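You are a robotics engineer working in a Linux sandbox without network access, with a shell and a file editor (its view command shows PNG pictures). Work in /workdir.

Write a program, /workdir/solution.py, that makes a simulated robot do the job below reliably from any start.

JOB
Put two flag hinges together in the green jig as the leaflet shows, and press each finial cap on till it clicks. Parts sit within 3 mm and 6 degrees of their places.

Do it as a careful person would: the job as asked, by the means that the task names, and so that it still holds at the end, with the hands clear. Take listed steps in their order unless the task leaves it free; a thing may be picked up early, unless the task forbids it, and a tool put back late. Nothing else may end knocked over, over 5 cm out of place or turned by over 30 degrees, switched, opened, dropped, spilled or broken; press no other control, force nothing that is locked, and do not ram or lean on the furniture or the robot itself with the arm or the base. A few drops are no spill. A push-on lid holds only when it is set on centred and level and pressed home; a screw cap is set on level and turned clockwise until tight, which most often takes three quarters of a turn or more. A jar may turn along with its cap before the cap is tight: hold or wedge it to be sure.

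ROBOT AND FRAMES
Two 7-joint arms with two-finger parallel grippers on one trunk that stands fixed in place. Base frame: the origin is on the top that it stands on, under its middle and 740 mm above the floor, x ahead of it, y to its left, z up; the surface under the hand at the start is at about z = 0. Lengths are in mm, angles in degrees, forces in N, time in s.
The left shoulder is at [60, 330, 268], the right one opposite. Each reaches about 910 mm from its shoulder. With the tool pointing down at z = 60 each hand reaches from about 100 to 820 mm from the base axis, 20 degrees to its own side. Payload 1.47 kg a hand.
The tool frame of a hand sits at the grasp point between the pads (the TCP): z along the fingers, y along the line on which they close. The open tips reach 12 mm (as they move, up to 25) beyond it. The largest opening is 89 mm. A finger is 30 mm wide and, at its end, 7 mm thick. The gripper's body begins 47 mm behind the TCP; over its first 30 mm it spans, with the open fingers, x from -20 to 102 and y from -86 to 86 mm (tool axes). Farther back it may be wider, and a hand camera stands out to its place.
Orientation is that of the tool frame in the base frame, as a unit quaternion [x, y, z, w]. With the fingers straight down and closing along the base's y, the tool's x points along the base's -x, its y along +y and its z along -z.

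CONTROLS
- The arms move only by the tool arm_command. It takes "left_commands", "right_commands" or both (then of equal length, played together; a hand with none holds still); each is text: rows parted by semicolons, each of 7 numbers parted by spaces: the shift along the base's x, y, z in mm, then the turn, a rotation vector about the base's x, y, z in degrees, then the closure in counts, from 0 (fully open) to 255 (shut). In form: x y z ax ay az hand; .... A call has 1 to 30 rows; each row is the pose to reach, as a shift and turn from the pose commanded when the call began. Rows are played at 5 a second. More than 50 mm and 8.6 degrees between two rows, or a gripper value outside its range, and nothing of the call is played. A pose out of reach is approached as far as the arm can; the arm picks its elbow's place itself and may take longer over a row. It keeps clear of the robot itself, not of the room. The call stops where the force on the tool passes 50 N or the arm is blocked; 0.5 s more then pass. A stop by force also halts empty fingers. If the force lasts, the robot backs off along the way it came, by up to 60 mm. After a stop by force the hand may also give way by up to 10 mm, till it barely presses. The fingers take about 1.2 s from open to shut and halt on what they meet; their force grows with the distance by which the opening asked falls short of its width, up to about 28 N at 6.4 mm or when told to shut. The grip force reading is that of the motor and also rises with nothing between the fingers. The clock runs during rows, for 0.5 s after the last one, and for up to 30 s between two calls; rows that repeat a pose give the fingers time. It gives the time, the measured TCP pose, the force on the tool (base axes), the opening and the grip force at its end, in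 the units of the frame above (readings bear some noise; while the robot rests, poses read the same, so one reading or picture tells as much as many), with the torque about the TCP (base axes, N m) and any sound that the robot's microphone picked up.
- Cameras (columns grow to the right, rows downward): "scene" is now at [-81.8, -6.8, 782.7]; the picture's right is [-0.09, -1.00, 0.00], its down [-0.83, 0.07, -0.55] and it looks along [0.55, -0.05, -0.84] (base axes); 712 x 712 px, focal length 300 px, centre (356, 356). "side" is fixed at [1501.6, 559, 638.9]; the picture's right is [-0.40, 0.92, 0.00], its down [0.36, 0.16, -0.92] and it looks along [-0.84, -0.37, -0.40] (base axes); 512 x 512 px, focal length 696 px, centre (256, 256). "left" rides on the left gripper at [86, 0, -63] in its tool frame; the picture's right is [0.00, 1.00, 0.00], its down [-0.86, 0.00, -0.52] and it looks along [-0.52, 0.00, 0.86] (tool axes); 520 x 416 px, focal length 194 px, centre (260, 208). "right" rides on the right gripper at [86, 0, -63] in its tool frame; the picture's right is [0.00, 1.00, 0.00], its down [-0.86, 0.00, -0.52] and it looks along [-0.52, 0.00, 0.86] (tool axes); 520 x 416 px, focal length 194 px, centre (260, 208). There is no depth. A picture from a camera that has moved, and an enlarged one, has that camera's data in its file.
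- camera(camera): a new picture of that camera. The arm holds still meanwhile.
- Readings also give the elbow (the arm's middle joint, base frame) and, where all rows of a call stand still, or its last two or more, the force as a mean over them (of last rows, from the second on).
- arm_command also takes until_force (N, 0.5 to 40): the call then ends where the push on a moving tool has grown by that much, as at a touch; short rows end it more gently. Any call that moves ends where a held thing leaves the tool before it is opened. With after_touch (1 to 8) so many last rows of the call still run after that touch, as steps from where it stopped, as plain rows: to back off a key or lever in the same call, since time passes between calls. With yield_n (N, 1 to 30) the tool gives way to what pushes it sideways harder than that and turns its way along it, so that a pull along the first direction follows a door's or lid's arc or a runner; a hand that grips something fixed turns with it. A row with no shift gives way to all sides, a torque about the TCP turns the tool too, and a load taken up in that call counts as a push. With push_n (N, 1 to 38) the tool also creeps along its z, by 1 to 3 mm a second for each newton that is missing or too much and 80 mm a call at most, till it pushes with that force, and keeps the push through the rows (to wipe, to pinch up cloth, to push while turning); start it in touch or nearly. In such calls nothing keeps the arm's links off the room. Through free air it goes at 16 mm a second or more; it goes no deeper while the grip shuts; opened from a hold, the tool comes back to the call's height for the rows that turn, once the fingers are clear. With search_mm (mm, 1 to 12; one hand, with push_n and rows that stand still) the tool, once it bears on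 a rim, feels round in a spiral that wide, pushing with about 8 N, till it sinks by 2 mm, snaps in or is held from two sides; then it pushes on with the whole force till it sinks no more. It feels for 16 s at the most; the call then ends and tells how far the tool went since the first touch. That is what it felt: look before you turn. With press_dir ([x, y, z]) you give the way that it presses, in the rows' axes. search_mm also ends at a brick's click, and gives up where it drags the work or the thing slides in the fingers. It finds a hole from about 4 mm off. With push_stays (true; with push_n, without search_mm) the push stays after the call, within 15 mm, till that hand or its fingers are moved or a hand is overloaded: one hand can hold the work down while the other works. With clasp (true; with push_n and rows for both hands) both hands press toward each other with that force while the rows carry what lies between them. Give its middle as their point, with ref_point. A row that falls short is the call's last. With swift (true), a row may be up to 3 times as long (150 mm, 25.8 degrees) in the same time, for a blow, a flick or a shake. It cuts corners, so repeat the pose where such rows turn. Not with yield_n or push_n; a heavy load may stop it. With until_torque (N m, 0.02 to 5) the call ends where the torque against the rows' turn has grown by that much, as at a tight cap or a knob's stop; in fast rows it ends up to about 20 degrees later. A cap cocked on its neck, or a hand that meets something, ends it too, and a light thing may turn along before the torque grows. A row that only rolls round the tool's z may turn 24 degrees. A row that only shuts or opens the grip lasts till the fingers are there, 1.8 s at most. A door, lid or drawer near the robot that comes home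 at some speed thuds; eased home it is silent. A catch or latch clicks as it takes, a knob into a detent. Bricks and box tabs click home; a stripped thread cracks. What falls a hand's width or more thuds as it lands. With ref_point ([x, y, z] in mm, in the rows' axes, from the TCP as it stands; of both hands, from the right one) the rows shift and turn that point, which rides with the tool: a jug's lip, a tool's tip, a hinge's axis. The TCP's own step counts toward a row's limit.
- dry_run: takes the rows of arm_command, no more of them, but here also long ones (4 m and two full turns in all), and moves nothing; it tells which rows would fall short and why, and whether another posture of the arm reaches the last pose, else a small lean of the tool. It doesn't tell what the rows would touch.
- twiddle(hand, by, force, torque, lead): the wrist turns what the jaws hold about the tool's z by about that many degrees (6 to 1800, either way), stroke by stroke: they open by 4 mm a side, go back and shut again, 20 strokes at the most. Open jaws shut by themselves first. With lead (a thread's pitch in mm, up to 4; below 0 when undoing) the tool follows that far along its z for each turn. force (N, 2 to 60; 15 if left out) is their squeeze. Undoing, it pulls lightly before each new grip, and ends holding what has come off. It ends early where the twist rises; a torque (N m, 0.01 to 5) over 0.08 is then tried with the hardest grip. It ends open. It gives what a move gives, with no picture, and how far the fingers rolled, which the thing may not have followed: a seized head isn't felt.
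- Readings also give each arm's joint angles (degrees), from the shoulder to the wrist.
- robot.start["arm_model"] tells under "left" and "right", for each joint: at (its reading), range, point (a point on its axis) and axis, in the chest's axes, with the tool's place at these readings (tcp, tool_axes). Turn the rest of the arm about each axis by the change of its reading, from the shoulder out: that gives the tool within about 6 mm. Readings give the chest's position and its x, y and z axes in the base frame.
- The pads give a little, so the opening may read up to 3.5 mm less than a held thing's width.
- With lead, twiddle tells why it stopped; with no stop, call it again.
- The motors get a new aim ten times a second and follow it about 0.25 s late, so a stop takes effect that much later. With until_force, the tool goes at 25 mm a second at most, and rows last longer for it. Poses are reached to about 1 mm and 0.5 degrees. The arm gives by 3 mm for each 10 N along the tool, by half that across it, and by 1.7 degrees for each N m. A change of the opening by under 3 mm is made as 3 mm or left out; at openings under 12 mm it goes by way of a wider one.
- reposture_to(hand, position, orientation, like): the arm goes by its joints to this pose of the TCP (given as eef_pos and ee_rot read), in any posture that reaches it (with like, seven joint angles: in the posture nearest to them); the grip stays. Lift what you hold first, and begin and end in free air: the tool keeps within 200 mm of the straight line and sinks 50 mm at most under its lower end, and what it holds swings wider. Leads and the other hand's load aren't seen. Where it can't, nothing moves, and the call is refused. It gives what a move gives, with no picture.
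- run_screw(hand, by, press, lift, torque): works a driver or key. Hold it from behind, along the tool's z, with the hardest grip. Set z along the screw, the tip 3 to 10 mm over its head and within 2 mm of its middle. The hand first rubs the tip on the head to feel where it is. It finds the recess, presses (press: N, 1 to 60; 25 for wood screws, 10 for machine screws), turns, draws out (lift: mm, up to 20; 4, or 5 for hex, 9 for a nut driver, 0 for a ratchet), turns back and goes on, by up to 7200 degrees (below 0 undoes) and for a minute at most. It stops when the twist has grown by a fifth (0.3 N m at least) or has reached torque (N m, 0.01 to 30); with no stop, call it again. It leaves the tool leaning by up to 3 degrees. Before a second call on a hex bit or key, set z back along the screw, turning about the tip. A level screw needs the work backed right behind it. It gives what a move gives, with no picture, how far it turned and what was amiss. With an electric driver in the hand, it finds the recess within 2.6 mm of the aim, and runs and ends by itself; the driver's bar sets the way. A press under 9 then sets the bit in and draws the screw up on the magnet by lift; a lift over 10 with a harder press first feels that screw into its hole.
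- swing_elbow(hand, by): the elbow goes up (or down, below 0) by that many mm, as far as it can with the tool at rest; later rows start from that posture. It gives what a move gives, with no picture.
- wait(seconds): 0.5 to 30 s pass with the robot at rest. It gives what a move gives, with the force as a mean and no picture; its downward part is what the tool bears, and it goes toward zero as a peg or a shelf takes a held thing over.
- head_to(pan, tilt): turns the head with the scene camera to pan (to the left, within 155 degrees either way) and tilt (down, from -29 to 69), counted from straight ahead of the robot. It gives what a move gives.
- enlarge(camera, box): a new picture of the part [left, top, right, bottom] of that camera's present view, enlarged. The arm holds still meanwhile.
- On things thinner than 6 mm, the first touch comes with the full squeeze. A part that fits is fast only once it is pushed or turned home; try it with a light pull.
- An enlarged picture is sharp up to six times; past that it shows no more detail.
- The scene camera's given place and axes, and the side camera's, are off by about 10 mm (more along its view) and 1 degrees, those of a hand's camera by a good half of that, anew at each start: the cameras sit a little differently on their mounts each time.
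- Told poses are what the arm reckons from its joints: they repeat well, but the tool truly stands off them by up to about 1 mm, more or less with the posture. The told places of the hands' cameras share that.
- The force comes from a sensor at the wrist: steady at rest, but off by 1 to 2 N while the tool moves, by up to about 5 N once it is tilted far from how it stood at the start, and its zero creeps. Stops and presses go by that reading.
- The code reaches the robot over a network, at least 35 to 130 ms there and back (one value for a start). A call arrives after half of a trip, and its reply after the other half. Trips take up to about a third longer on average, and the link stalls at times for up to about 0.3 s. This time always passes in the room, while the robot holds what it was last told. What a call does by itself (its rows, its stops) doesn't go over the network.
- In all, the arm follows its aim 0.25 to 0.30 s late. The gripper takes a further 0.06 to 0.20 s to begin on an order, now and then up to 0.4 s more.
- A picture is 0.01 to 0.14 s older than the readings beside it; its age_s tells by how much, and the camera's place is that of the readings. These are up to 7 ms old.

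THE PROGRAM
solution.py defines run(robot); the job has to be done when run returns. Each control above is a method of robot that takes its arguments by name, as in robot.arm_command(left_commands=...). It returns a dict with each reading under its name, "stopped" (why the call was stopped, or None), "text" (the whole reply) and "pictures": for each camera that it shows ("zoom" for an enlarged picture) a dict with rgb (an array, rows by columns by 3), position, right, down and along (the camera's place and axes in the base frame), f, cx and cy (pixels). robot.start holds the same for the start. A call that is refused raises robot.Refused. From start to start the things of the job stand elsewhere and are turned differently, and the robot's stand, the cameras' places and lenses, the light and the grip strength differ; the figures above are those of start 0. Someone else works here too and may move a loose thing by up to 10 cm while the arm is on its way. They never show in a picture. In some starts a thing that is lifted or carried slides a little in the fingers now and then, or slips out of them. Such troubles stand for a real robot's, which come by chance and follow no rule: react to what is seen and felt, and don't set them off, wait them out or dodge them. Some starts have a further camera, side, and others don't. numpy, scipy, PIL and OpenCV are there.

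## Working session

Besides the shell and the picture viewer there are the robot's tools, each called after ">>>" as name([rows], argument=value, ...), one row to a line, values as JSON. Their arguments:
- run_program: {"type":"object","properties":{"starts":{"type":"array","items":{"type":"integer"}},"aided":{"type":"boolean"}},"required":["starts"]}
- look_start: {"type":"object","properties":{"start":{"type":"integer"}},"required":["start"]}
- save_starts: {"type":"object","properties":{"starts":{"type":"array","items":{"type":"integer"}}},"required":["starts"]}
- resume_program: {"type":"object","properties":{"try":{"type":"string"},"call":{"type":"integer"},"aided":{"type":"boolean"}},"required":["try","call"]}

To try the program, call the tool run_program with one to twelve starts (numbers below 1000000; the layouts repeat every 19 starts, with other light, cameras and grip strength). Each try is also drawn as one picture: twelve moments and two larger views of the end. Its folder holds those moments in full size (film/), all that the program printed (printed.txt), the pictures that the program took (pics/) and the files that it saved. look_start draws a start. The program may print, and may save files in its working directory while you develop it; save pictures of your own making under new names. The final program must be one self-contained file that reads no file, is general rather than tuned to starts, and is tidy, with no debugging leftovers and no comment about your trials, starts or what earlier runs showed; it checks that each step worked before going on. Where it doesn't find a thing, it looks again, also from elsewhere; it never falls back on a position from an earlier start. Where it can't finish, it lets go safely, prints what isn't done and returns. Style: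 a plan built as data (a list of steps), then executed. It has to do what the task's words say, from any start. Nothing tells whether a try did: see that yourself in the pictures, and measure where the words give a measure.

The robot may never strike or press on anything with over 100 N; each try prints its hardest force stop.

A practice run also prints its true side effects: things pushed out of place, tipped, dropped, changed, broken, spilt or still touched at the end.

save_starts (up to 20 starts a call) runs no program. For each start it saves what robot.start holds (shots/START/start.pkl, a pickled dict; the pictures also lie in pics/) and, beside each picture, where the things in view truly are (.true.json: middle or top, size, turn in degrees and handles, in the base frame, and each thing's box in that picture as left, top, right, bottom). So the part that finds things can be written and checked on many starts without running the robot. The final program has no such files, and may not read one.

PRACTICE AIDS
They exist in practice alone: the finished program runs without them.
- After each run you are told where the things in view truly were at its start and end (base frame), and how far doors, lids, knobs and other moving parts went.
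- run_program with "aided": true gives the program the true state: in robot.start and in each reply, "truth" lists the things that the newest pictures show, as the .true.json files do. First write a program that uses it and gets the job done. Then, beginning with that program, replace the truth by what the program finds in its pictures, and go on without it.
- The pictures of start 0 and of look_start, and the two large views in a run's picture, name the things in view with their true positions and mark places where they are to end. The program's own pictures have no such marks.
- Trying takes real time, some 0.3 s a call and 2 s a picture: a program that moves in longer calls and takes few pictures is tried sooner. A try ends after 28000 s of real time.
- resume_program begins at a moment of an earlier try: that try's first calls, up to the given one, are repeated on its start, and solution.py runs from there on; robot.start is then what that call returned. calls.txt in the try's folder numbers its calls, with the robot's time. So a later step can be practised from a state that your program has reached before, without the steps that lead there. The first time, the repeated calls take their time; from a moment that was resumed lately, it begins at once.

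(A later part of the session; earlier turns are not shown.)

View /workdir/shots/0/pics/000_scene.png

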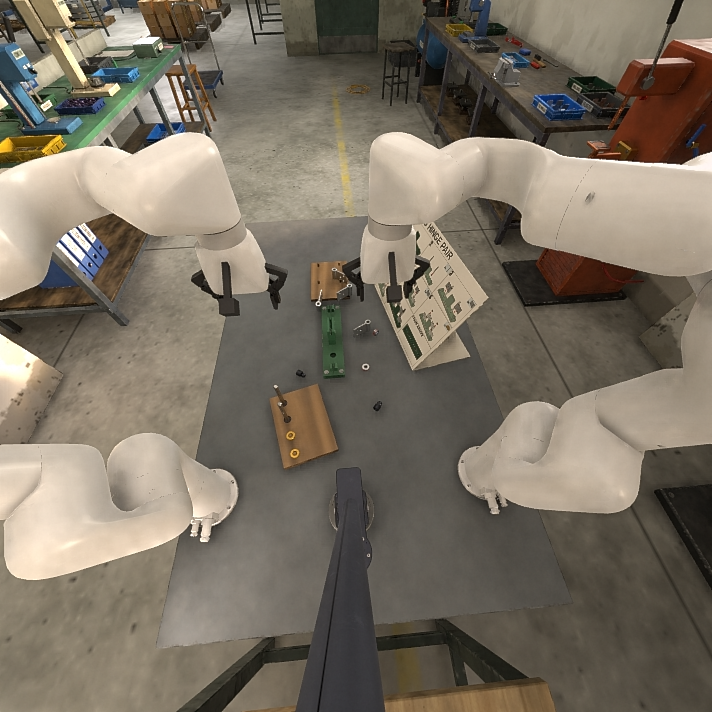

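```bash
cd /workdir; mkdir -p dev; cat > dev/tab.py <<'E'
import json,glob,pickle,sys
import numpy as np
for s in range(19):
    th={}
    for f in glob.glob(f'shots/{s}/pics/*.true.json'):
        for t in json.load(open(f))['things']:
            th[(t['name'],tuple(t['centre']))]=t
    d=pickle.load(open(f'shots/{s}/start.pkl','rb'))
    print('--- start',s, list(d['pictures']), d['left_eef_pos'],d['right_eef_pos'],d['head pan, tilt'],d['chest position'], d['pictures']['scene']['position'],d['pictures']['scene']['f'],d['pictures']['left']['f'])
    for k in sorted(th):
        t=th[k]; print('  ',t['name'].ljust(26),t['centre'],t['size'],t['yaw'],t['tilt'],t['foot_top_z'],{a:b for a,b in t.items() if a not in('name','centre','size','yaw','tilt','foot_top_z','box')} or '')
E
python3 dev/tab.py
```

```text
--- start 0 ['scene', 'right', 'left', 'side'] [353.6, 168.7, 340.2] [377.4, -104.5, 321.3] [-5.0, 56.8] [0.2, -0.1, 267.9] [-81.8  -6.8 782.7] 299.9 193.6
   black finial cap           [257.0, -93.0, 9.0] [18.0, 18.0, 28.0] -39.0 91 [0.0, 18.0] 
   black finial cap           [377.0, 122.0, 9.0] [18.0, 18.0, 28.0] 154.0 91 [-2.0, 20.0] 
   brass washer               [138.0, 130.0, 28.0] [22.0, 22.0, 4.0] -165.0 0 [26.0, 30.0] 
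   brass washer               [185.0, 143.0, 28.0] [22.0, 22.0, 4.0] -165.0 0 [26.0, 30.0] 
   flag hinge pair leaflet    [587.0, -265.0, 133.0] [420.0, 193.0, 265.0] -169.0 0 [0.0, 265.0] 
   flag leaf                  [524.0, -72.0, 20.0] [65.0, 18.0, 40.0] 121.0 0 [0.0, 40.0] 
   flag leaf                  [656.0, 60.0, 27.0] [65.0, 18.0, 40.0] -14.0 14 [-1.0, 54.0] 
   flag leaf                  [682.0, -26.0, 32.0] [65.0, 18.0, 40.0] 124.0 0 [12.0, 52.0] 
   flag leaf                  [769.0, -13.0, 32.0] [65.0, 18.0, 40.0] -130.0 0 [12.0, 52.0] 
   headed hinge pin           [235.0, 156.0, 60.0] [18.0, 18.0, 111.0] -165.0 0 [4.0, 115.0] 
   headed hinge pin           [283.0, 168.0, 60.0] [18.0, 18.0, 111.0] -165.0 0 [4.0, 115.0] 
   red thrust ring            [387.0, -71.0, 4.0] [22.0, 22.0, 8.0] 33.0 0 [0.0, 8.0] 
   red thrust ring            [512.0, -117.0, 11.0] [22.0, 22.0, 8.0] 130.0 90 [0.0, 22.0] 
   wooden pin board           [222.0, 116.0, 17.0] [200.0, 140.0, 33.0] -165.0 0 [0.0, 33.0] 
--- start 1 ['scene', 'right', 'left', 'side'] [351.5, 453.7, 334.6] [462.7, -16.9, 327.3] [15.4, 56.0] [-0.3, -0.1, 268.0] [-83.3  21.1 783.9] 276.3 193.6
   black finial cap           [585.0, 192.0, 9.0] [18.0, 18.0, 28.0] 97.0 91 [-2.0, 19.0] 
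   black finial cap           [690.0, 346.0, 25.0] [18.0, 18.0, 28.0] 159.0 91 [16.0, 34.0] 
   brass washer               [713.0, 309.0, 28.0] [22.0, 22.0, 4.0] 6.0 0 [26.0, 30.0] 
   brass washer               [761.0, 314.0, 28.0] [22.0, 22.0, 4.0] 6.0 0 [26.0, 30.0] 
   flag hinge pair leaflet    [349.0, 420.0, 133.0] [420.0, 193.0, 265.0] 46.0 0 [0.0, 265.0] 
   flag leaf                  [125.0, -70.0, 20.0] [65.0, 18.0, 40.0] 176.0 0 [0.0, 40.0] 
   flag leaf                  [167.0, 87.0, 29.0] [65.0, 18.0, 40.0] -43.0 19 [-1.0, 59.0] 
   flag leaf                  [190.0, -128.0, 20.0] [65.0, 18.0, 40.0] 162.0 0 [0.0, 40.0] 
   flag leaf                  [251.0, -76.0, 26.0] [65.0, 18.0, 40.0] -69.0 11 [0.0, 52.0] 
   headed hinge pin           [612.0, 298.0, 60.0] [18.0, 18.0, 111.0] 6.0 0 [4.0, 115.0] 
   headed hinge pin           [662.0, 303.0, 60.0] [18.0, 18.0, 111.0] 6.0 0 [4.0, 115.0] 
   red thrust ring            [457.0, 306.0, 4.0] [22.0, 22.0, 8.0] -4.0 0 [0.0, 8.0] 
   red thrust ring            [632.0, 519.0, 4.0] [22.0, 22.0, 8.0] -152.0 0 [0.0, 8.0] 
   wooden leaf board          [233.0, 30.0, 13.0] [200.0, 140.0, 26.0] 29.0 0 [0.0, 26.0] 
--- start 2 ['scene', 'right', 'left', 'side'] [359.6, 530.3, 364.2] [454.1, 88.6, 290.2] [40.1, 62.2] [-0.2, 0.0, 268.0] [-105.6   45.8  775.7] 272.7 193.6
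   black finial cap           [167.0, 146.0, 9.0] [18.0, 18.0, 28.0] 159.0 91 [-3.0, 21.0] 
   black finial cap           [178.0, 211.0, 9.0] [18.0, 18.0, 28.0] 37.0 91 [0.0, 18.0] 
   brass washer               [159.0, -69.0, 28.0] [22.0, 22.0, 4.0] -117.0 0 [26.0, 30.0] 
   brass washer               [181.0, -26.0, 28.0] [22.0, 22.0, 4.0] -117.0 0 [26.0, 30.0] 
   flag hinge pair leaflet    [552.0, 230.0, 133.0] [420.0, 193.0, 265.0] -90.0 0 [0.0, 265.0] 
   flag leaf                  [146.0, 266.0, 20.0] [65.0, 18.0, 40.0] -128.0 0 [0.0, 40.0] 
   flag leaf                  [214.0, 342.0, 20.0] [65.0, 18.0, 40.0] -90.0 0 [0.0, 40.0] 
   flag leaf                  [218.0, 719.0, 20.0] [65.0, 18.0, 40.0] -141.0 0 [0.0, 40.0] 
   flag leaf                  [380.0, 582.0, 20.0] [65.0, 18.0, 40.0] 36.0 0 [0.0, 40.0] 
   headed hinge pin           [204.0, 20.0, 60.0] [18.0, 18.0, 111.0] -117.0 0 [4.0, 115.0] 
   headed hinge pin           [227.0, 65.0, 60.0] [18.0, 18.0, 111.0] -117.0 0 [4.0, 115.0] 
   red thrust ring            [333.0, 375.0, 4.0] [22.0, 22.0, 8.0] -73.0 0 [0.0, 8.0] 
   red thrust ring            [395.0, 388.0, 4.0] [22.0, 22.0, 8.0] -49.0 0 [0.0, 8.0] 
   wooden leaf board          [275.0, 580.0, 13.0] [200.0, 140.0, 26.0] -90.0 0 [0.0, 26.0] 
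   wooden pin board           [225.0, -15.0, 17.0] [200.0, 140.0, 33.0] -117.0 0 [0.0, 33.0] 
--- start 3 ['scene', 'right', 'left', 'side'] [323.2, 493.6, 380.7] [455.4, 82.0, 283.7] [19.1, 62.5] [0.1, 0.0, 268.0] [-93.2  23.1 775.3] 273.8 193.6
   black finial cap           [219.0, 180.0, 16.0] [18.0, 18.0, 28.0] -119.0 46 [-2.0, 33.0] 
   black finial cap           [239.0, 303.0, 9.0] [18.0, 18.0, 28.0] -108.0 91 [-2.0, 19.0] 
   brass washer               [63.0, 73.0, 28.0] [22.0, 22.0, 4.0] -140.0 0 [26.0, 30.0] 
   brass washer               [99.0, 104.0, 28.0] [22.0, 22.0, 4.0] -140.0 0 [26.0, 30.0] 
   flag hinge pair leaflet    [595.0, 170.0, 133.0] [420.0, 193.0, 265.0] -142.0 0 [0.0, 265.0] 
   flag leaf                  [355.0, 415.0, 20.0] [65.0, 18.0, 40.0] 151.0 0 [0.0, 40.0] 
   flag leaf                  [374.0, 224.0, 20.0] [65.0, 18.0, 40.0] 173.0 0 [0.0, 40.0] 
   flag leaf                  [566.0, 410.0, 20.0] [65.0, 18.0, 40.0] 47.0 0 [0.0, 40.0] 
   flag leaf                  [651.0, 549.0, 20.0] [65.0, 18.0, 40.0] 124.0 0 [0.0, 40.0] 
   headed hinge pin           [139.0, 138.0, 60.0] [18.0, 18.0, 111.0] -140.0 0 [4.0, 115.0] 
   headed hinge pin           [177.0, 170.0, 60.0] [18.0, 18.0, 111.0] -140.0 0 [4.0, 115.0] 
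   red thrust ring            [8.0, 152.0, 4.0] [22.0, 22.0, 8.0] -172.0 0 [0.0, 8.0] 
   red thrust ring            [91.0, -61.0, 4.0] [22.0, 22.0, 8.0] -157.0 0 [0.0, 8.0] 
   wooden leaf board          [534.0, 499.0, 13.0] [200.0, 140.0, 26.0] -135.0 0 [0.0, 26.0] 
   wooden pin board           [145.0, 97.0, 17.0] [200.0, 140.0, 33.0] -140.0 0 [0.0, 33.0] 
--- start 4 ['scene', 'right', 'left', 'side'] [461.6, -24.5, 343.6] [68.2, -730.5, 283.2] [-30.8, 63.3] [0.1, 0.1, 268.2] [-100.2  -35.6  774.3] 275.2 193.6
   black finial cap           [168.0, -664.0, 9.0] [18.0, 18.0, 28.0] -11.0 91 [0.0, 18.0] 
   black finial cap           [265.0, -353.0, 26.0] [18.0, 18.0, 28.0] 78.0 91 [17.0, 35.0] 
   brass washer               [264.0, -607.0, 28.0] [22.0, 22.0, 4.0] -87.0 0 [26.0, 30.0] 
   brass washer               [267.0, -654.0, 28.0] [22.0, 22.0, 4.0] -87.0 0 [26.0, 30.0] 
   flag leaf                  [97.0, -10.0, 32.0] [65.0, 18.0, 40.0] 36.0 0 [12.0, 52.0] 
   flag leaf                  [227.0, 31.0, 20.0] [65.0, 18.0, 40.0] -89.0 0 [0.0, 40.0] 
   flag leaf                  [255.0, -78.0, 12.0] [65.0, 18.0, 40.0] 180.0 90 [-1.0, 26.0] 
   flag leaf                  [342.0, -155.0, 20.0] [65.0, 18.0, 40.0] -167.0 0 [0.0, 40.0] 
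   headed hinge pin           [259.0, -505.0, 60.0] [18.0, 18.0, 111.0] -87.0 0 [4.0, 115.0] 
   headed hinge pin           [261.0, -555.0, 60.0] [18.0, 18.0, 111.0] -87.0 0 [4.0, 115.0] 
   red thrust ring            [339.0, -353.0, 4.0] [22.0, 22.0, 8.0] -154.0 0 [0.0, 8.0] 
   red thrust ring            [374.0, -207.0, 4.0] [22.0, 22.0, 8.0] 171.0 0 [0.0, 8.0] 
   wooden pin board           [298.0, -575.0, 17.0] [200.0, 140.0, 33.0] -87.0 0 [0.0, 33.0] 
--- start 5 ['scene', 'right', 'left', 'side'] [462.2, -23.0, 317.8] [417.8, -508.2, 357.4] [-19.2, 66.2] [0.1, -0.1, 267.9] [-98.3 -21.4 770.9] 321.6 193.6
   black finial cap           [484.0, -426.0, 9.0] [18.0, 18.0, 28.0] 102.0 102 [-7.0, 24.0] 
   black finial cap           [489.0, -299.0, 9.0] [18.0, 18.0, 28.0] -7.0 91 [-2.0, 19.0] 
   brass washer               [535.0, -571.0, 28.0] [22.0, 22.0, 4.0] -52.0 0 [26.0, 30.0] 
   brass washer               [565.0, -608.0, 28.0] [22.0, 22.0, 4.0] -52.0 0 [26.0, 30.0] 
   flag hinge pair leaflet    [459.0, -63.0, 133.0] [420.0, 193.0, 265.0] -48.0 0 [0.0, 265.0] 
   flag leaf                  [-55.0, -105.0, 20.0] [65.0, 18.0, 40.0] -73.0 0 [0.0, 40.0] 
   flag leaf                  [62.0, -134.0, 32.0] [65.0, 18.0, 40.0] -9.0 0 [12.0, 52.0] 
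   flag leaf                  [100.0, 5.0, 27.0] [65.0, 18.0, 40.0] -105.0 14 [-1.0, 54.0] 
   flag leaf                  [334.0, -175.0, 6.0] [65.0, 18.0, 40.0] -20.0 90 [-7.0, 19.0] 
   headed hinge pin           [472.0, -490.0, 60.0] [18.0, 18.0, 111.0] -52.0 0 [4.0, 115.0] 
   headed hinge pin           [503.0, -530.0, 60.0] [18.0, 18.0, 111.0] -52.0 0 [4.0, 115.0] 
   red thrust ring            [269.0, -322.0, 4.0] [22.0, 22.0, 8.0] 17.0 0 [0.0, 8.0] 
   red thrust ring            [427.0, -574.0, 4.0] [22.0, 22.0, 8.0] 39.0 0 [0.0, 8.0] 
   wooden pin board           [544.0, -525.0, 17.0] [200.0, 140.0, 33.0] -52.0 0 [0.0, 33.0] 
--- start 6 ['scene', 'right', 'left', 'side'] [525.4, -9.2, 294.8] [438.0, -468.3, 273.4] [-19.3, 59.9] [-0.1, -0.2, 268.0] [-89.8 -24.6 778.6] 341.1 193.6
   black finial cap           [381.0, -183.0, 9.0] [18.0, 18.0, 28.0] 78.0 91 [0.0, 18.0] 
   black finial cap           [440.0, -349.0, 9.0] [18.0, 18.0, 28.0] -66.0 91 [-1.0, 19.0] 
   brass washer               [594.0, -473.0, 28.0] [22.0, 22.0, 4.0] -36.0 0 [26.0, 30.0] 
   brass washer               [633.0, -501.0, 28.0] [22.0, 22.0, 4.0] -36.0 0 [26.0, 30.0] 
   flag hinge pair leaflet    [600.0, -92.0, 133.0] [420.0, 193.0, 265.0] -36.0 0 [0.0, 265.0] 
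   flag leaf                  [98.0, -123.0, 32.0] [65.0, 18.0, 40.0] 68.0 0 [12.0, 52.0] 
   flag leaf                  [111.0, -10.0, 27.0] [65.0, 18.0, 40.0] -96.0 15 [-1.0, 55.0] 
   flag leaf                  [156.0, -262.0, 6.0] [65.0, 18.0, 40.0] 6.0 90 [-7.0, 19.0] 
   flag leaf                  [198.0, 75.0, 20.0] [65.0, 18.0, 40.0] -15.0 0 [0.0, 40.0] 
   headed hinge pin           [512.0, -413.0, 60.0] [18.0, 18.0, 111.0] -36.0 0 [4.0, 115.0] 
   headed hinge pin           [552.0, -442.0, 60.0] [18.0, 18.0, 111.0] -36.0 0 [4.0, 115.0] 
   red thrust ring            [383.0, -321.0, 21.0] [22.0, 22.0, 8.0] -117.0 0 [17.0, 25.0] 
   red thrust ring            [404.0, -420.0, 4.0] [22.0, 22.0, 8.0] 51.0 0 [0.0, 8.0] 
   wooden pin board           [591.0, -427.0, 17.0] [200.0, 140.0, 33.0] -36.0 0 [0.0, 33.0] 
--- start 7 ['scene', 'right', 'left', 'side'] [462.6, -13.5, 343.0] [430.0, -454.2, 368.1] [-36.3, 60.8] [-0.1, 0.1, 268.0] [-101.1  -43.2  777.4] 304.8 193.6
   black finial cap           [397.0, -449.0, 9.0] [18.0, 18.0, 28.0] -91.0 91 [-3.0, 21.0] 
   black finial cap           [503.0, -441.0, 9.0] [18.0, 18.0, 28.0] 80.0 92 [-4.0, 21.0] 
   brass washer               [476.0, -613.0, 28.0] [22.0, 22.0, 4.0] -72.0 0 [26.0, 30.0] 
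   brass washer               [491.0, -659.0, 28.0] [22.0, 22.0, 4.0] -72.0 0 [26.0, 30.0] 
   flag hinge pair leaflet    [560.0, -245.0, 133.0] [420.0, 193.0, 265.0] -42.0 0 [0.0, 265.0] 
   flag leaf                  [16.0, -146.0, 20.0] [65.0, 18.0, 40.0] 177.0 0 [0.0, 40.0] 
   flag leaf                  [92.0, -190.0, 20.0] [65.0, 18.0, 40.0] 139.0 0 [0.0, 40.0] 
   flag leaf                  [187.0, -234.0, 20.0] [65.0, 18.0, 40.0] 179.0 0 [0.0, 40.0] 
   flag leaf                  [285.0, -157.0, 20.0] [65.0, 18.0, 40.0] -132.0 0 [0.0, 40.0] 
   headed hinge pin           [445.0, -516.0, 60.0] [18.0, 18.0, 111.0] -72.0 0 [4.0, 115.0] 
   headed hinge pin           [460.0, -563.0, 60.0] [18.0, 18.0, 111.0] -72.0 0 [4.0, 115.0] 
   red thrust ring            [378.0, -350.0, 21.0] [22.0, 22.0, 8.0] -89.0 0 [17.0, 25.0] 
   red thrust ring            [686.0, -543.0, 4.0] [22.0, 22.0, 8.0] 114.0 0 [0.0, 8.0] 
   wooden pin board           [500.0, -574.0, 17.0] [200.0, 140.0, 33.0] -72.0 0 [0.0, 33.0] 
--- start 8 ['scene', 'right', 'left', 'side'] [356.4, 162.6, 352.0] [414.5, -206.2, 276.5] [9.7, 58.8] [0.0, -0.1, 267.8] [-85.3  12.8 780.1] 279.0 193.6
   black finial cap           [171.0, -28.0, 25.0] [18.0, 18.0, 28.0] -158.0 91 [16.0, 34.0] 
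   black finial cap           [335.0, -89.0, 9.0] [18.0, 18.0, 28.0] -2.0 92 [-1.0, 19.0] 
   brass washer               [119.0, 51.0, 28.0] [22.0, 22.0, 4.0] 179.0 0 [26.0, 30.0] 
   brass washer               [167.0, 50.0, 28.0] [22.0, 22.0, 4.0] 179.0 0 [26.0, 30.0] 
   flag hinge pair leaflet    [623.0, -249.0, 133.0] [420.0, 193.0, 265.0] -178.0 0 [0.0, 265.0] 
   flag leaf                  [565.0, 102.0, 20.0] [65.0, 18.0, 40.0] 73.0 0 [0.0, 40.0] 
   flag leaf                  [616.0, -62.0, 20.0] [65.0, 18.0, 40.0] 173.0 0 [0.0, 40.0] 
   flag leaf                  [658.0, 135.0, 6.0] [65.0, 18.0, 40.0] -133.0 90 [-7.0, 19.0] 
   flag leaf                  [828.0, -90.0, 20.0] [65.0, 18.0, 40.0] -52.0 0 [0.0, 40.0] 
   headed hinge pin           [219.0, 49.0, 60.0] [18.0, 18.0, 111.0] 179.0 0 [4.0, 115.0] 
   headed hinge pin           [269.0, 48.0, 60.0] [18.0, 18.0, 111.0] 179.0 0 [4.0, 115.0] 
   red thrust ring            [183.0, 138.0, 4.0] [22.0, 22.0, 8.0] -2.0 0 [0.0, 8.0] 
   red thrust ring            [549.0, -101.0, 4.0] [22.0, 22.0, 8.0] -173.0 0 [0.0, 8.0] 
   wooden pin board           [196.0, 14.0, 17.0] [200.0, 140.0, 33.0] 179.0 0 [0.0, 33.0] 
--- start 9 ['scene', 'right', 'left', 'side'] [394.3, 497.1, 336.3] [388.2, 55.2, 317.3] [32.2, 60.0] [-0.1, 0.2, 267.9] [-97.2  39.6 778.5] 302.3 193.6
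   black finial cap           [141.0, 235.0, 9.0] [18.0, 18.0, 28.0] -133.0 91 [0.0, 18.0] 
   black finial cap           [320.0, 206.0, 9.0] [18.0, 18.0, 28.0] -100.0 91 [-2.0, 19.0] 
   brass washer               [63.0, 57.0, 28.0] [22.0, 22.0, 4.0] -134.0 0 [26.0, 30.0] 
   brass washer               [96.0, 92.0, 28.0] [22.0, 22.0, 4.0] -134.0 0 [26.0, 30.0] 
   flag hinge pair leaflet    [491.0, 79.0, 133.0] [420.0, 193.0, 265.0] -132.0 0 [0.0, 265.0] 
   flag leaf                  [323.0, 457.0, 20.0] [65.0, 18.0, 40.0] 68.0 0 [0.0, 40.0] 
   flag leaf                  [478.0, 700.0, 20.0] [65.0, 18.0, 40.0] -22.0 0 [0.0, 40.0] 
   flag leaf                  [536.0, 558.0, 32.0] [65.0, 18.0, 40.0] -54.0 0 [12.0, 52.0] 
   flag leaf                  [565.0, 620.0, 32.0] [65.0, 18.0, 40.0] 66.0 0 [12.0, 52.0] 
   headed hinge pin           [132.0, 129.0, 60.0] [18.0, 18.0, 111.0] -134.0 0 [4.0, 115.0] 
   headed hinge pin           [167.0, 165.0, 60.0] [18.0, 18.0, 111.0] -134.0 0 [4.0, 115.0] 
   red thrust ring            [114.0, 52.0, 20.0] [22.0, 22.0, 8.0] -129.0 0 [16.0, 24.0] 
   red thrust ring            [210.0, -21.0, 4.0] [22.0, 22.0, 8.0] -107.0 0 [0.0, 8.0] 
   wooden leaf board          [483.0, 568.0, 13.0] [200.0, 140.0, 26.0] -120.0 0 [0.0, 26.0] 
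   wooden pin board           [142.0, 89.0, 17.0] [200.0, 140.0, 33.0] -134.0 0 [0.0, 33.0] 
--- start 10 ['scene', 'right', 'left', 'side'] [375.7, 518.8, 340.6] [385.9, 66.3, 305.6] [34.3, 63.0] [0.1, -0.1, 268.1] [-102.1   39.5  774.7] 322.1 193.6
   black finial cap           [69.0, 68.0, 9.0] [18.0, 18.0, 28.0] -77.0 91 [-2.0, 19.0] 
   black finial cap           [393.0, -48.0, 9.0] [18.0, 18.0, 28.0] -100.0 91 [0.0, 18.0] 
   brass washer               [151.0, -7.0, 28.0] [22.0, 22.0, 4.0] -69.0 0 [26.0, 30.0] 
   brass washer               [168.0, -52.0, 28.0] [22.0, 22.0, 4.0] -69.0 0 [26.0, 30.0] 
   flag hinge pair leaflet    [554.0, 298.0, 133.0] [420.0, 193.0, 265.0] -96.0 0 [0.0, 265.0] 
   flag leaf                  [37.0, 516.0, 20.0] [65.0, 18.0, 40.0] -45.0 0 [0.0, 40.0] 
   flag leaf                  [280.0, 731.0, 20.0] [65.0, 18.0, 40.0] 109.0 0 [0.0, 40.0] 
   flag leaf                  [370.0, 556.0, 20.0] [65.0, 18.0, 40.0] 94.0 0 [0.0, 40.0] 
   flag leaf                  [381.0, 316.0, 20.0] [65.0, 18.0, 40.0] -145.0 0 [0.0, 40.0] 
   headed hinge pin           [115.0, 89.0, 60.0] [18.0, 18.0, 111.0] -69.0 0 [4.0, 115.0] 
   headed hinge pin           [133.0, 42.0, 60.0] [18.0, 18.0, 111.0] -69.0 0 [4.0, 115.0] 
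   red thrust ring            [230.0, 260.0, 4.0] [22.0, 22.0, 8.0] -30.0 0 [0.0, 8.0] 
   red thrust ring            [363.0, 201.0, 4.0] [22.0, 22.0, 8.0] -30.0 0 [0.0, 8.0] 
   wooden leaf board          [148.0, 531.0, 13.0] [200.0, 140.0, 26.0] -108.0 0 [0.0, 26.0] 
   wooden pin board           [173.0, 34.0, 17.0] [200.0, 140.0, 33.0] -69.0 0 [0.0, 33.0] 
--- start 11 ['scene', 'right', 'left', 'side'] [385.3, -71.0, 311.0] [348.4, -419.2, 337.7] [-26.6, 60.4] [0.0, -0.1, 268.0] [-94.2 -33.1 778. ] 330.2 193.6
   black finial cap           [467.0, -558.0, 9.0] [18.0, 18.0, 28.0] -132.0 102 [-7.0, 24.0] 
   black finial cap           [479.0, -590.0, 9.0] [18.0, 18.0, 28.0] -72.0 91 [-2.0, 19.0] 
   brass washer               [530.0, -544.0, 28.0] [22.0, 22.0, 4.0] -45.0 0 [26.0, 30.0] 
   brass washer               [564.0, -578.0, 28.0] [22.0, 22.0, 4.0] -45.0 0 [26.0, 30.0] 
   flag hinge pair leaflet    [566.0, -170.0, 133.0] [420.0, 193.0, 265.0] -46.0 0 [0.0, 265.0] 
   flag leaf                  [61.0, -168.0, 20.0] [65.0, 18.0, 40.0] -42.0 0 [0.0, 40.0] 
   flag leaf                  [140.0, 37.0, 20.0] [65.0, 18.0, 40.0] -13.0 0 [0.0, 40.0] 
   flag leaf                  [166.0, -197.0, 31.0] [65.0, 18.0, 40.0] 35.0 23 [0.0, 62.0] 
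   flag leaf                  [301.0, -167.0, 6.0] [65.0, 18.0, 40.0] -139.0 90 [-7.0, 19.0] 
   headed hinge pin           [458.0, -472.0, 60.0] [18.0, 18.0, 111.0] -45.0 0 [4.0, 115.0] 
   headed hinge pin           [494.0, -508.0, 60.0] [18.0, 18.0, 111.0] -45.0 0 [4.0, 115.0] 
   red thrust ring            [276.0, -373.0, 4.0] [22.0, 22.0, 8.0] 107.0 0 [0.0, 8.0] 
   red thrust ring            [584.0, -385.0, 4.0] [22.0, 22.0, 8.0] -154.0 0 [0.0, 8.0] 
   wooden leaf board          [184.0, -84.0, 13.0] [200.0, 140.0, 26.0] -57.0 0 [0.0, 26.0] 
   wooden pin board           [534.0, -499.0, 17.0] [200.0, 140.0, 33.0] -45.0 0 [0.0, 33.0] 
--- start 12 ['scene', 'right', 'left', 'side'] [389.2, 509.2, 348.5] [389.7, 37.9, 353.9] [29.0, 59.3] [-0.0, -0.2, 267.9] [-94.2  36.4 779.4] 303.1 193.6
   black finial cap           [181.0, -48.0, 9.0] [18.0, 18.0, 28.0] -20.0 91 [-2.0, 19.0] 
   black finial cap           [417.0, 207.0, 9.0] [18.0, 18.0, 28.0] 166.0 91 [0.0, 18.0] 
   brass washer               [57.0, 78.0, 28.0] [22.0, 22.0, 4.0] -130.0 0 [26.0, 30.0] 
   brass washer               [88.0, 115.0, 28.0] [22.0, 22.0, 4.0] -130.0 0 [26.0, 30.0] 
   flag hinge pair leaflet    [567.0, 145.0, 133.0] [420.0, 193.0, 265.0] -129.0 0 [0.0, 265.0] 
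   flag leaf                  [480.0, 608.0, 20.0] [65.0, 18.0, 40.0] -94.0 0 [0.0, 40.0] 
   flag leaf                  [491.0, 477.0, 32.0] [65.0, 18.0, 40.0] -143.0 0 [12.0, 52.0] 
   flag leaf                  [601.0, 612.0, 20.0] [65.0, 18.0, 40.0] 114.0 0 [0.0, 40.0] 
   flag leaf                  [638.0, 432.0, 20.0] [65.0, 18.0, 40.0] -143.0 0 [0.0, 40.0] 
   headed hinge pin           [121.0, 155.0, 60.0] [18.0, 18.0, 111.0] -130.0 0 [4.0, 115.0] 
   headed hinge pin           [153.0, 194.0, 60.0] [18.0, 18.0, 111.0] -130.0 0 [4.0, 115.0] 
   red thrust ring            [67.0, 157.0, 11.0] [22.0, 22.0, 8.0] -5.0 64 [-3.0, 25.0] 
   red thrust ring            [281.0, 423.0, 4.0] [22.0, 22.0, 8.0] -70.0 0 [0.0, 8.0] 
   wooden leaf board          [515.0, 504.0, 13.0] [200.0, 140.0, 26.0] -129.0 0 [0.0, 26.0] 
   wooden pin board           [134.0, 116.0, 17.0] [200.0, 140.0, 33.0] -130.0 0 [0.0, 33.0] 
--- start 13 ['scene', 'right', 'left', 'side'] [340.5, 409.3, 349.1] [388.1, 52.9, 283.8] [27.6, 65.0] [-0.2, -0.1, 268.1] [-100.6   31.   772.3] 351.6 193.6
   black finial cap           [105.0, 154.0, 9.0] [18.0, 18.0, 28.0] 66.0 91 [0.0, 18.0] 
   black finial cap           [340.0, -150.0, 9.0] [18.0, 18.0, 28.0] 7.0 91 [-3.0, 21.0] 
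   brass washer               [105.0, -73.0, 28.0] [22.0, 22.0, 4.0] -89.0 0 [26.0, 30.0] 
   brass washer               [106.0, -121.0, 28.0] [22.0, 22.0, 4.0] -89.0 0 [26.0, 30.0] 
   flag hinge pair leaflet    [506.0, 265.0, 133.0] [420.0, 193.0, 265.0] -91.0 0 [0.0, 265.0] 
   flag leaf                  [131.0, 564.0, 32.0] [65.0, 18.0, 40.0] -116.0 0 [12.0, 52.0] 
   flag leaf                  [308.0, 656.0, 20.0] [65.0, 18.0, 40.0] -23.0 0 [0.0, 40.0] 
   flag leaf                  [338.0, 438.0, 20.0] [65.0, 18.0, 40.0] -77.0 0 [0.0, 40.0] 
   flag leaf                  [350.0, 496.0, 20.0] [65.0, 18.0, 40.0] 3.0 0 [0.0, 40.0] 
   headed hinge pin           [103.0, 29.0, 60.0] [18.0, 18.0, 111.0] -89.0 0 [4.0, 115.0] 
   headed hinge pin           [104.0, -21.0, 60.0] [18.0, 18.0, 111.0] -89.0 0 [4.0, 115.0] 
   red thrust ring            [223.0, 181.0, 21.0] [22.0, 22.0, 8.0] 40.0 1 [17.0, 25.0] 
   red thrust ring            [318.0, -64.0, 4.0] [22.0, 22.0, 8.0] 167.0 0 [0.0, 8.0] 
   wooden leaf board          [102.0, 515.0, 13.0] [200.0, 140.0, 26.0] -106.0 0 [0.0, 26.0] 
   wooden pin board           [139.0, -42.0, 17.0] [200.0, 140.0, 33.0] -89.0 0 [0.0, 33.0] 
--- start 14 ['scene', 'right', 'left', 'side'] [400.0, 500.9, 337.3] [391.6, 8.5, 374.7] [33.4, 62.4] [-0.2, 0.1, 268.1] [-100.9   38.9  775.4] 366.3 193.6
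   black finial cap           [218.0, 195.0, 9.0] [18.0, 18.0, 28.0] 20.0 91 [-1.0, 19.0] 
   black finial cap           [257.0, 196.0, 26.0] [18.0, 18.0, 28.0] 38.0 91 [17.0, 35.0] 
   brass washer               [115.0, -30.0, 28.0] [22.0, 22.0, 4.0] -85.0 0 [26.0, 30.0] 
   brass washer               [119.0, -78.0, 28.0] [22.0, 22.0, 4.0] -85.0 0 [26.0, 30.0] 
   flag hinge pair leaflet    [539.0, 263.0, 133.0] [420.0, 193.0, 265.0] -89.0 0 [0.0, 265.0] 
   flag leaf                  [203.0, 607.0, 32.0] [65.0, 18.0, 40.0] 89.0 0 [12.0, 52.0] 
   flag leaf                  [263.0, 571.0, 32.0] [65.0, 18.0, 40.0] -50.0 0 [12.0, 52.0] 
   flag leaf                  [280.0, 721.0, 6.0] [65.0, 18.0, 40.0] 119.0 90 [-7.0, 19.0] 
   flag leaf                  [377.0, 430.0, 20.0] [65.0, 18.0, 40.0] -130.0 0 [0.0, 40.0] 
   headed hinge pin           [107.0, 72.0, 60.0] [18.0, 18.0, 111.0] -85.0 0 [4.0, 115.0] 
   headed hinge pin           [111.0, 22.0, 60.0] [18.0, 18.0, 111.0] -85.0 0 [4.0, 115.0] 
   red thrust ring            [205.0, 140.0, 4.0] [22.0, 22.0, 8.0] 70.0 0 [0.0, 8.0] 
   red thrust ring            [370.0, -50.0, 4.0] [22.0, 22.0, 8.0] -150.0 0 [0.0, 8.0] 
   wooden leaf board          [229.0, 572.0, 13.0] [200.0, 140.0, 26.0] -94.0 0 [0.0, 26.0] 
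   wooden pin board           [147.0, 3.0, 17.0] [200.0, 140.0, 33.0] -85.0 0 [0.0, 33.0] 
--- start 15 ['scene', 'right', 'left', 'side'] [359.1, 503.1, 361.0] [318.4, 34.7, 370.2] [24.8, 61.9] [0.1, -0.1, 268.1] [-95.1  30.  776. ] 369.5 193.6
   black finial cap           [75.0, 141.0, 9.0] [18.0, 18.0, 28.0] 162.0 91 [-2.0, 19.0] 
   black finial cap           [141.0, -80.0, 9.0] [18.0, 18.0, 28.0] 9.0 91 [0.0, 18.0] 
   brass washer               [130.0, 17.0, 28.0] [22.0, 22.0, 4.0] -124.0 0 [26.0, 30.0] 
   brass washer               [157.0, 57.0, 28.0] [22.0, 22.0, 4.0] -124.0 0 [26.0, 30.0] 
   flag hinge pair leaflet    [591.0, 76.0, 133.0] [420.0, 193.0, 265.0] -146.0 0 [0.0, 265.0] 
   flag leaf                  [337.0, 457.0, 6.0] [65.0, 18.0, 40.0] -55.0 90 [-7.0, 19.0] 
   flag leaf                  [438.0, 601.0, 26.0] [65.0, 18.0, 40.0] 110.0 11 [0.0, 52.0] 
   flag leaf                  [545.0, 275.0, 20.0] [65.0, 18.0, 40.0] 49.0 0 [0.0, 40.0] 
   flag leaf                  [724.0, 460.0, 20.0] [65.0, 18.0, 40.0] -80.0 0 [0.0, 40.0] 
   headed hinge pin           [186.0, 100.0, 60.0] [18.0, 18.0, 111.0] -124.0 0 [4.0, 115.0] 
   headed hinge pin           [214.0, 142.0, 60.0] [18.0, 18.0, 111.0] -124.0 0 [4.0, 115.0] 
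   red thrust ring            [201.0, 25.0, 20.0] [22.0, 22.0, 8.0] 54.0 0 [16.0, 24.0] 
   red thrust ring            [231.0, 59.0, 20.0] [22.0, 22.0, 8.0] 58.0 0 [16.0, 24.0] 
   wooden leaf board          [458.0, 498.0, 13.0] [200.0, 140.0, 26.0] -161.0 0 [0.0, 26.0] 
   wooden pin board           [203.0, 62.0, 17.0] [200.0, 140.0, 33.0] -124.0 0 [0.0, 33.0] 
--- start 16 ['scene', 'right', 'left', 'side'] [401.5, 499.5, 288.0] [316.8, 47.5, 370.0] [31.7, 60.4] [-0.1, -0.1, 268.0] [-97.2  38.7 778. ] 358.4 193.6
   black finial cap           [256.0, 31.0, 9.0] [18.0, 18.0, 28.0] -22.0 91 [-2.0, 19.0] 
   black finial cap           [287.0, 71.0, 9.0] [18.0, 18.0, 28.0] 29.0 92 [0.0, 18.0] 
   brass washer               [65.0, 88.0, 28.0] [22.0, 22.0, 4.0] -130.0 0 [26.0, 30.0] 
   brass washer               [95.0, 125.0, 28.0] [22.0, 22.0, 4.0] -130.0 0 [26.0, 30.0] 
   flag hinge pair leaflet    [526.0, 65.0, 133.0] [420.0, 193.0, 265.0] -142.0 0 [0.0, 265.0] 
   flag leaf                  [467.0, 571.0, 20.0] [65.0, 18.0, 40.0] -127.0 0 [0.0, 40.0] 
   flag leaf                  [478.0, 462.0, 32.0] [65.0, 18.0, 40.0] -152.0 0 [12.0, 52.0] 
   flag leaf                  [491.0, 630.0, 27.0] [65.0, 18.0, 40.0] -35.0 13 [0.0, 54.0] 
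   flag leaf                  [651.0, 501.0, 6.0] [65.0, 18.0, 40.0] 43.0 90 [-7.0, 19.0] 
   headed hinge pin           [128.0, 166.0, 60.0] [18.0, 18.0, 111.0] -130.0 0 [4.0, 115.0] 
   headed hinge pin           [160.0, 204.0, 60.0] [18.0, 18.0, 111.0] -130.0 0 [4.0, 115.0] 
   red thrust ring            [91.0, 231.0, 4.0] [22.0, 22.0, 8.0] 101.0 0 [0.0, 8.0] 
   red thrust ring            [172.0, -5.0, 4.0] [22.0, 22.0, 8.0] 37.0 0 [0.0, 8.0] 
   wooden leaf board          [538.0, 532.0, 13.0] [200.0, 140.0, 26.0] -125.0 0 [0.0, 26.0] 
   wooden pin board           [141.0, 126.0, 17.0] [200.0, 140.0, 33.0] -130.0 0 [0.0, 33.0] 
--- start 17 ['scene', 'right', 'left', 'side'] [392.6, 397.5, 273.2] [462.6, 18.7, 318.3] [16.3, 59.4] [-0.1, 0.1, 268.1] [-88.   21.1 779.3] 274.2 193.6
   black finial cap           [493.0, 482.0, 9.0] [18.0, 18.0, 28.0] 83.0 102 [-6.0, 24.0] 
   black finial cap           [638.0, 264.0, 9.0] [18.0, 18.0, 28.0] 23.0 91 [0.0, 18.0] 
   brass washer               [691.0, 419.0, 28.0] [22.0, 22.0, 4.0] 36.0 0 [26.0, 30.0] 
   brass washer               [730.0, 447.0, 28.0] [22.0, 22.0, 4.0] 36.0 0 [26.0, 30.0] 
   flag hinge pair leaflet    [331.0, 472.0, 133.0] [420.0, 193.0, 265.0] 52.0 0 [0.0, 265.0] 
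   flag leaf                  [92.0, -58.0, 20.0] [65.0, 18.0, 40.0] 45.0 0 [0.0, 40.0] 
   flag leaf                  [114.0, 72.0, 20.0] [65.0, 18.0, 40.0] 145.0 0 [0.0, 40.0] 
   flag leaf                  [213.0, 108.0, 6.0] [65.0, 18.0, 40.0] -129.0 90 [-7.0, 19.0] 
   flag leaf                  [256.0, -140.0, 20.0] [65.0, 18.0, 40.0] 22.0 0 [0.0, 40.0] 
   headed hinge pin           [609.0, 359.0, 60.0] [18.0, 18.0, 111.0] 36.0 0 [4.0, 115.0] 
   headed hinge pin           [649.0, 388.0, 60.0] [18.0, 18.0, 111.0] 36.0 0 [4.0, 115.0] 
   red thrust ring            [517.0, 337.0, 4.0] [22.0, 22.0, 8.0] -99.0 0 [0.0, 8.0] 
   red thrust ring            [788.0, 347.0, 4.0] [22.0, 22.0, 8.0] -65.0 0 [0.0, 8.0] 
   wooden leaf board          [251.0, 14.0, 13.0] [200.0, 140.0, 26.0] 48.0 0 [0.0, 26.0] 
   wooden pin board           [646.0, 429.0, 17.0] [200.0, 140.0, 33.0] 36.0 0 [0.0, 33.0] 
--- start 18 ['scene', 'right', 'left', 'side'] [380.9, 515.2, 328.8] [506.8, 4.8, 320.9] [40.1, 64.0] [0.1, -0.1, 268.1] [-107.6   44.2  773.5] 281.0 193.6
   black finial cap           [103.0, 93.0, 9.0] [18.0, 18.0, 28.0] 90.0 91 [-2.0, 19.0] 
   black finial cap           [323.0, 214.0, 9.0] [18.0, 18.0, 28.0] 162.0 91 [0.0, 18.0] 
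   brass washer               [237.0, -108.0, 28.0] [22.0, 22.0, 4.0] -91.0 0 [26.0, 30.0] 
   brass washer               [238.0, -60.0, 28.0] [22.0, 22.0, 4.0] -91.0 0 [26.0, 30.0] 
   flag hinge pair leaflet    [507.0, 201.0, 133.0] [420.0, 193.0, 265.0] -96.0 0 [0.0, 265.0] 
   flag leaf                  [128.0, 588.0, 20.0] [65.0, 18.0, 40.0] 99.0 0 [0.0, 40.0] 
   flag leaf                  [183.0, 325.0, 20.0] [65.0, 18.0, 40.0] 87.0 0 [0.0, 40.0] 
   flag leaf                  [278.0, 662.0, 20.0] [65.0, 18.0, 40.0] -19.0 0 [0.0, 40.0] 
   flag leaf                  [306.0, 421.0, 32.0] [65.0, 18.0, 40.0] 92.0 0 [12.0, 52.0] 
   headed hinge pin           [239.0, -8.0, 60.0] [18.0, 18.0, 111.0] -91.0 0 [4.0, 115.0] 
   headed hinge pin           [239.0, 42.0, 60.0] [18.0, 18.0, 111.0] -91.0 0 [4.0, 115.0] 
   red thrust ring            [268.0, -70.0, 20.0] [22.0, 22.0, 8.0] 42.0 0 [16.0, 24.0] 
   red thrust ring            [323.0, 293.0, 4.0] [22.0, 22.0, 8.0] 119.0 0 [0.0, 8.0] 
   wooden leaf board          [272.0, 515.0, 13.0] [200.0, 140.0, 26.0] -103.0 0 [0.0, 26.0] 
   wooden pin board           [273.0, -30.0, 17.0] [200.0, 140.0, 33.0] -91.0 0 [0.0, 33.0] 
```

```bash
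cd /workdir; cat > dev/mont.py <<'E'
import cv2,numpy as np
for k,rng in enumerate([range(0,6),range(6,12),range(12,18)]):
    ims=[]
    for s in rng:
        im=cv2.imread(f'shots/{s}/pics/000_scene.png')[190:530,170:540]
        im=cv2.resize(im,None,fx=1.7,fy=1.7,interpolation=cv2.INTER_CUBIC)
        cv2.putText(im,str(s),(10,30),0,1,(0,255,255),2)
        ims.append(im)
    cv2.imwrite(f'dev/m{k}.png',np.vstack([np.hstack(ims[:3]),np.hstack(ims[3:])]))
E
python3 dev/mont.py
```

```text
(no output)
```

View /workdir/dev/m0.png

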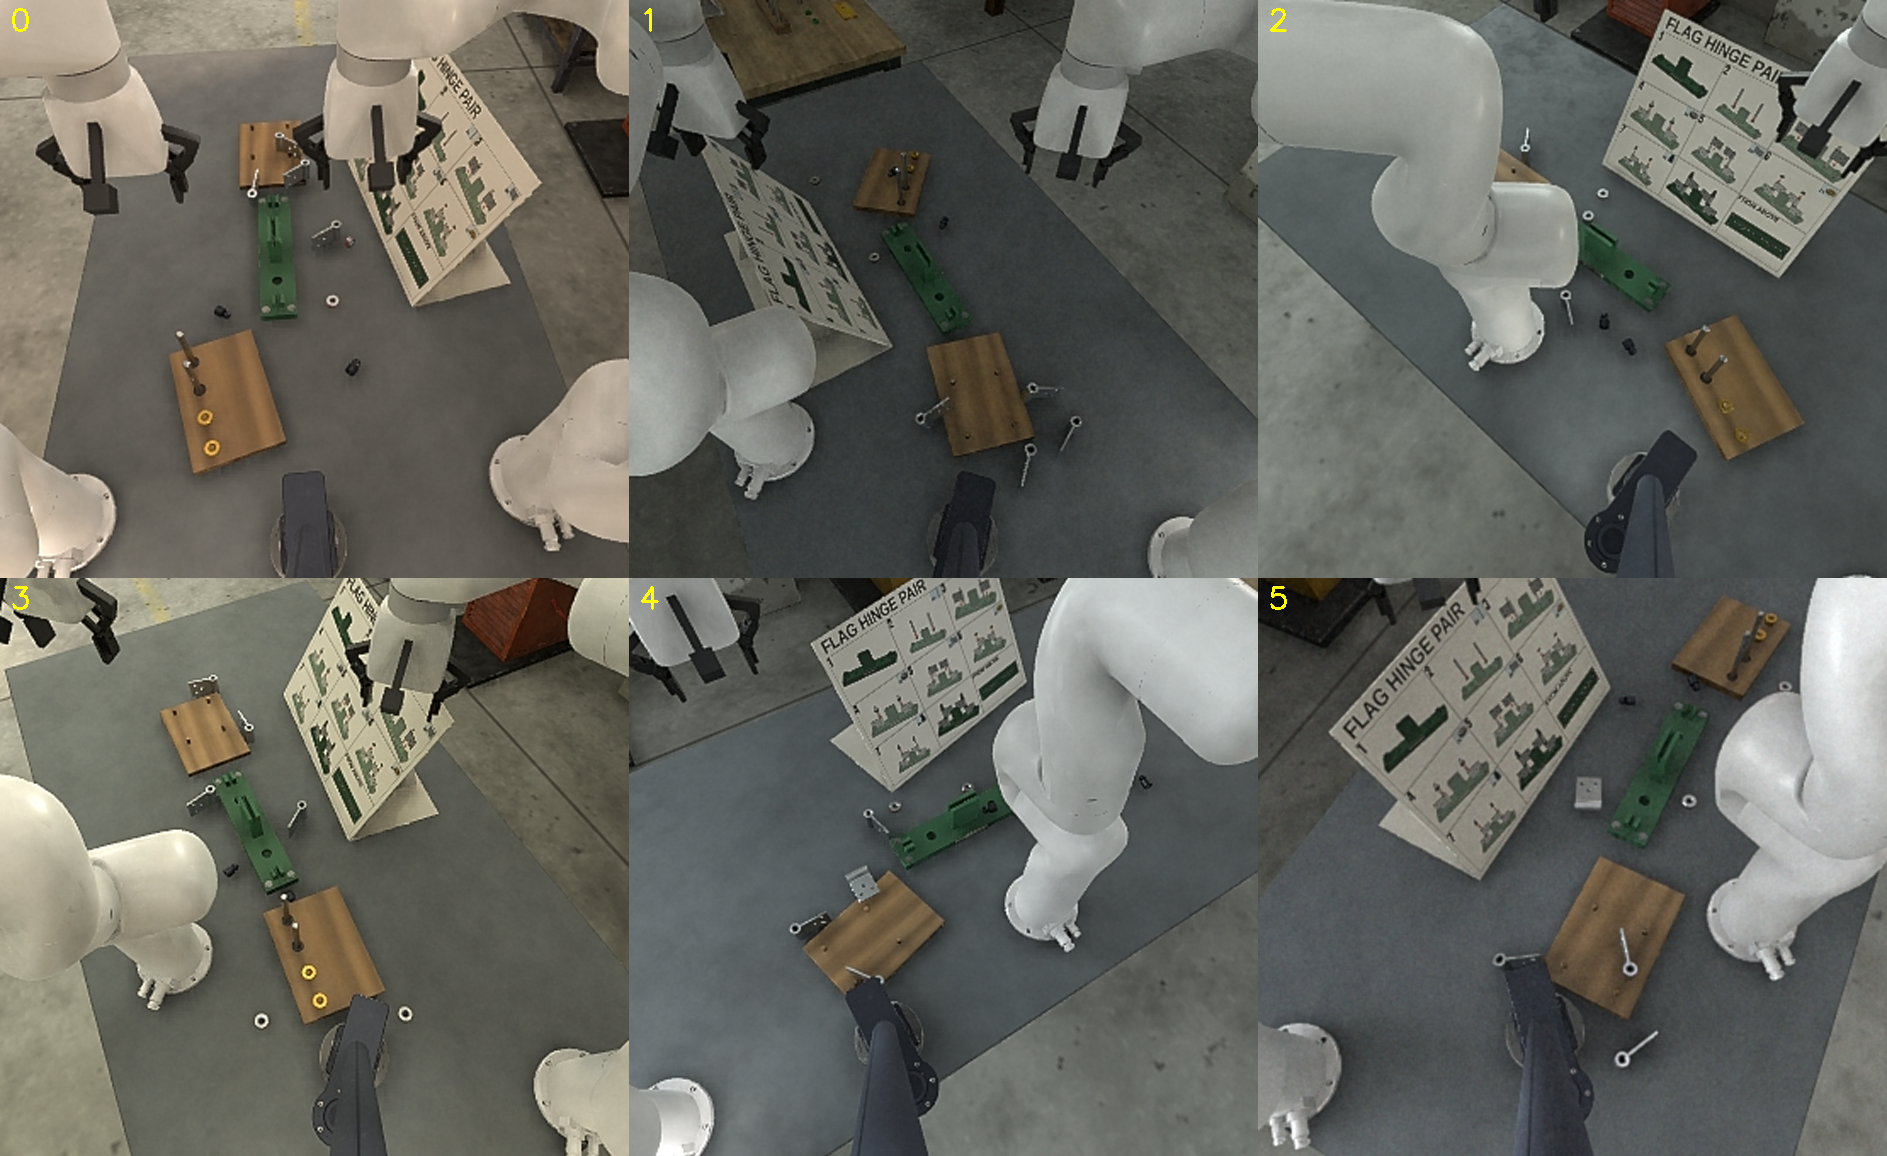

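```bash
cd /workdir; cat > solution.py <<'E'
import numpy as np, json, pickle
def run(robot):
    s=robot.start
    print(s.keys())
    print(s.get('truth'))
    print([a for a in dir(robot)])
    for box in [(195,190,395,390),(205,210,305,310),(250,180,350,280),(290,190,390,290),(230,270,330,370),(280,230,380,330),(360,250,460,350),(395,190,495,290)]:
        r=robot.enlarge(camera='scene',box=list(box))
        print(r['text'], r['pictures']['zoom']['rgb'].shape, {k:v for k,v in r['pictures']['zoom'].items() if k!='rgb'})
    print(r.keys())
E
```

```text
(no output)
```

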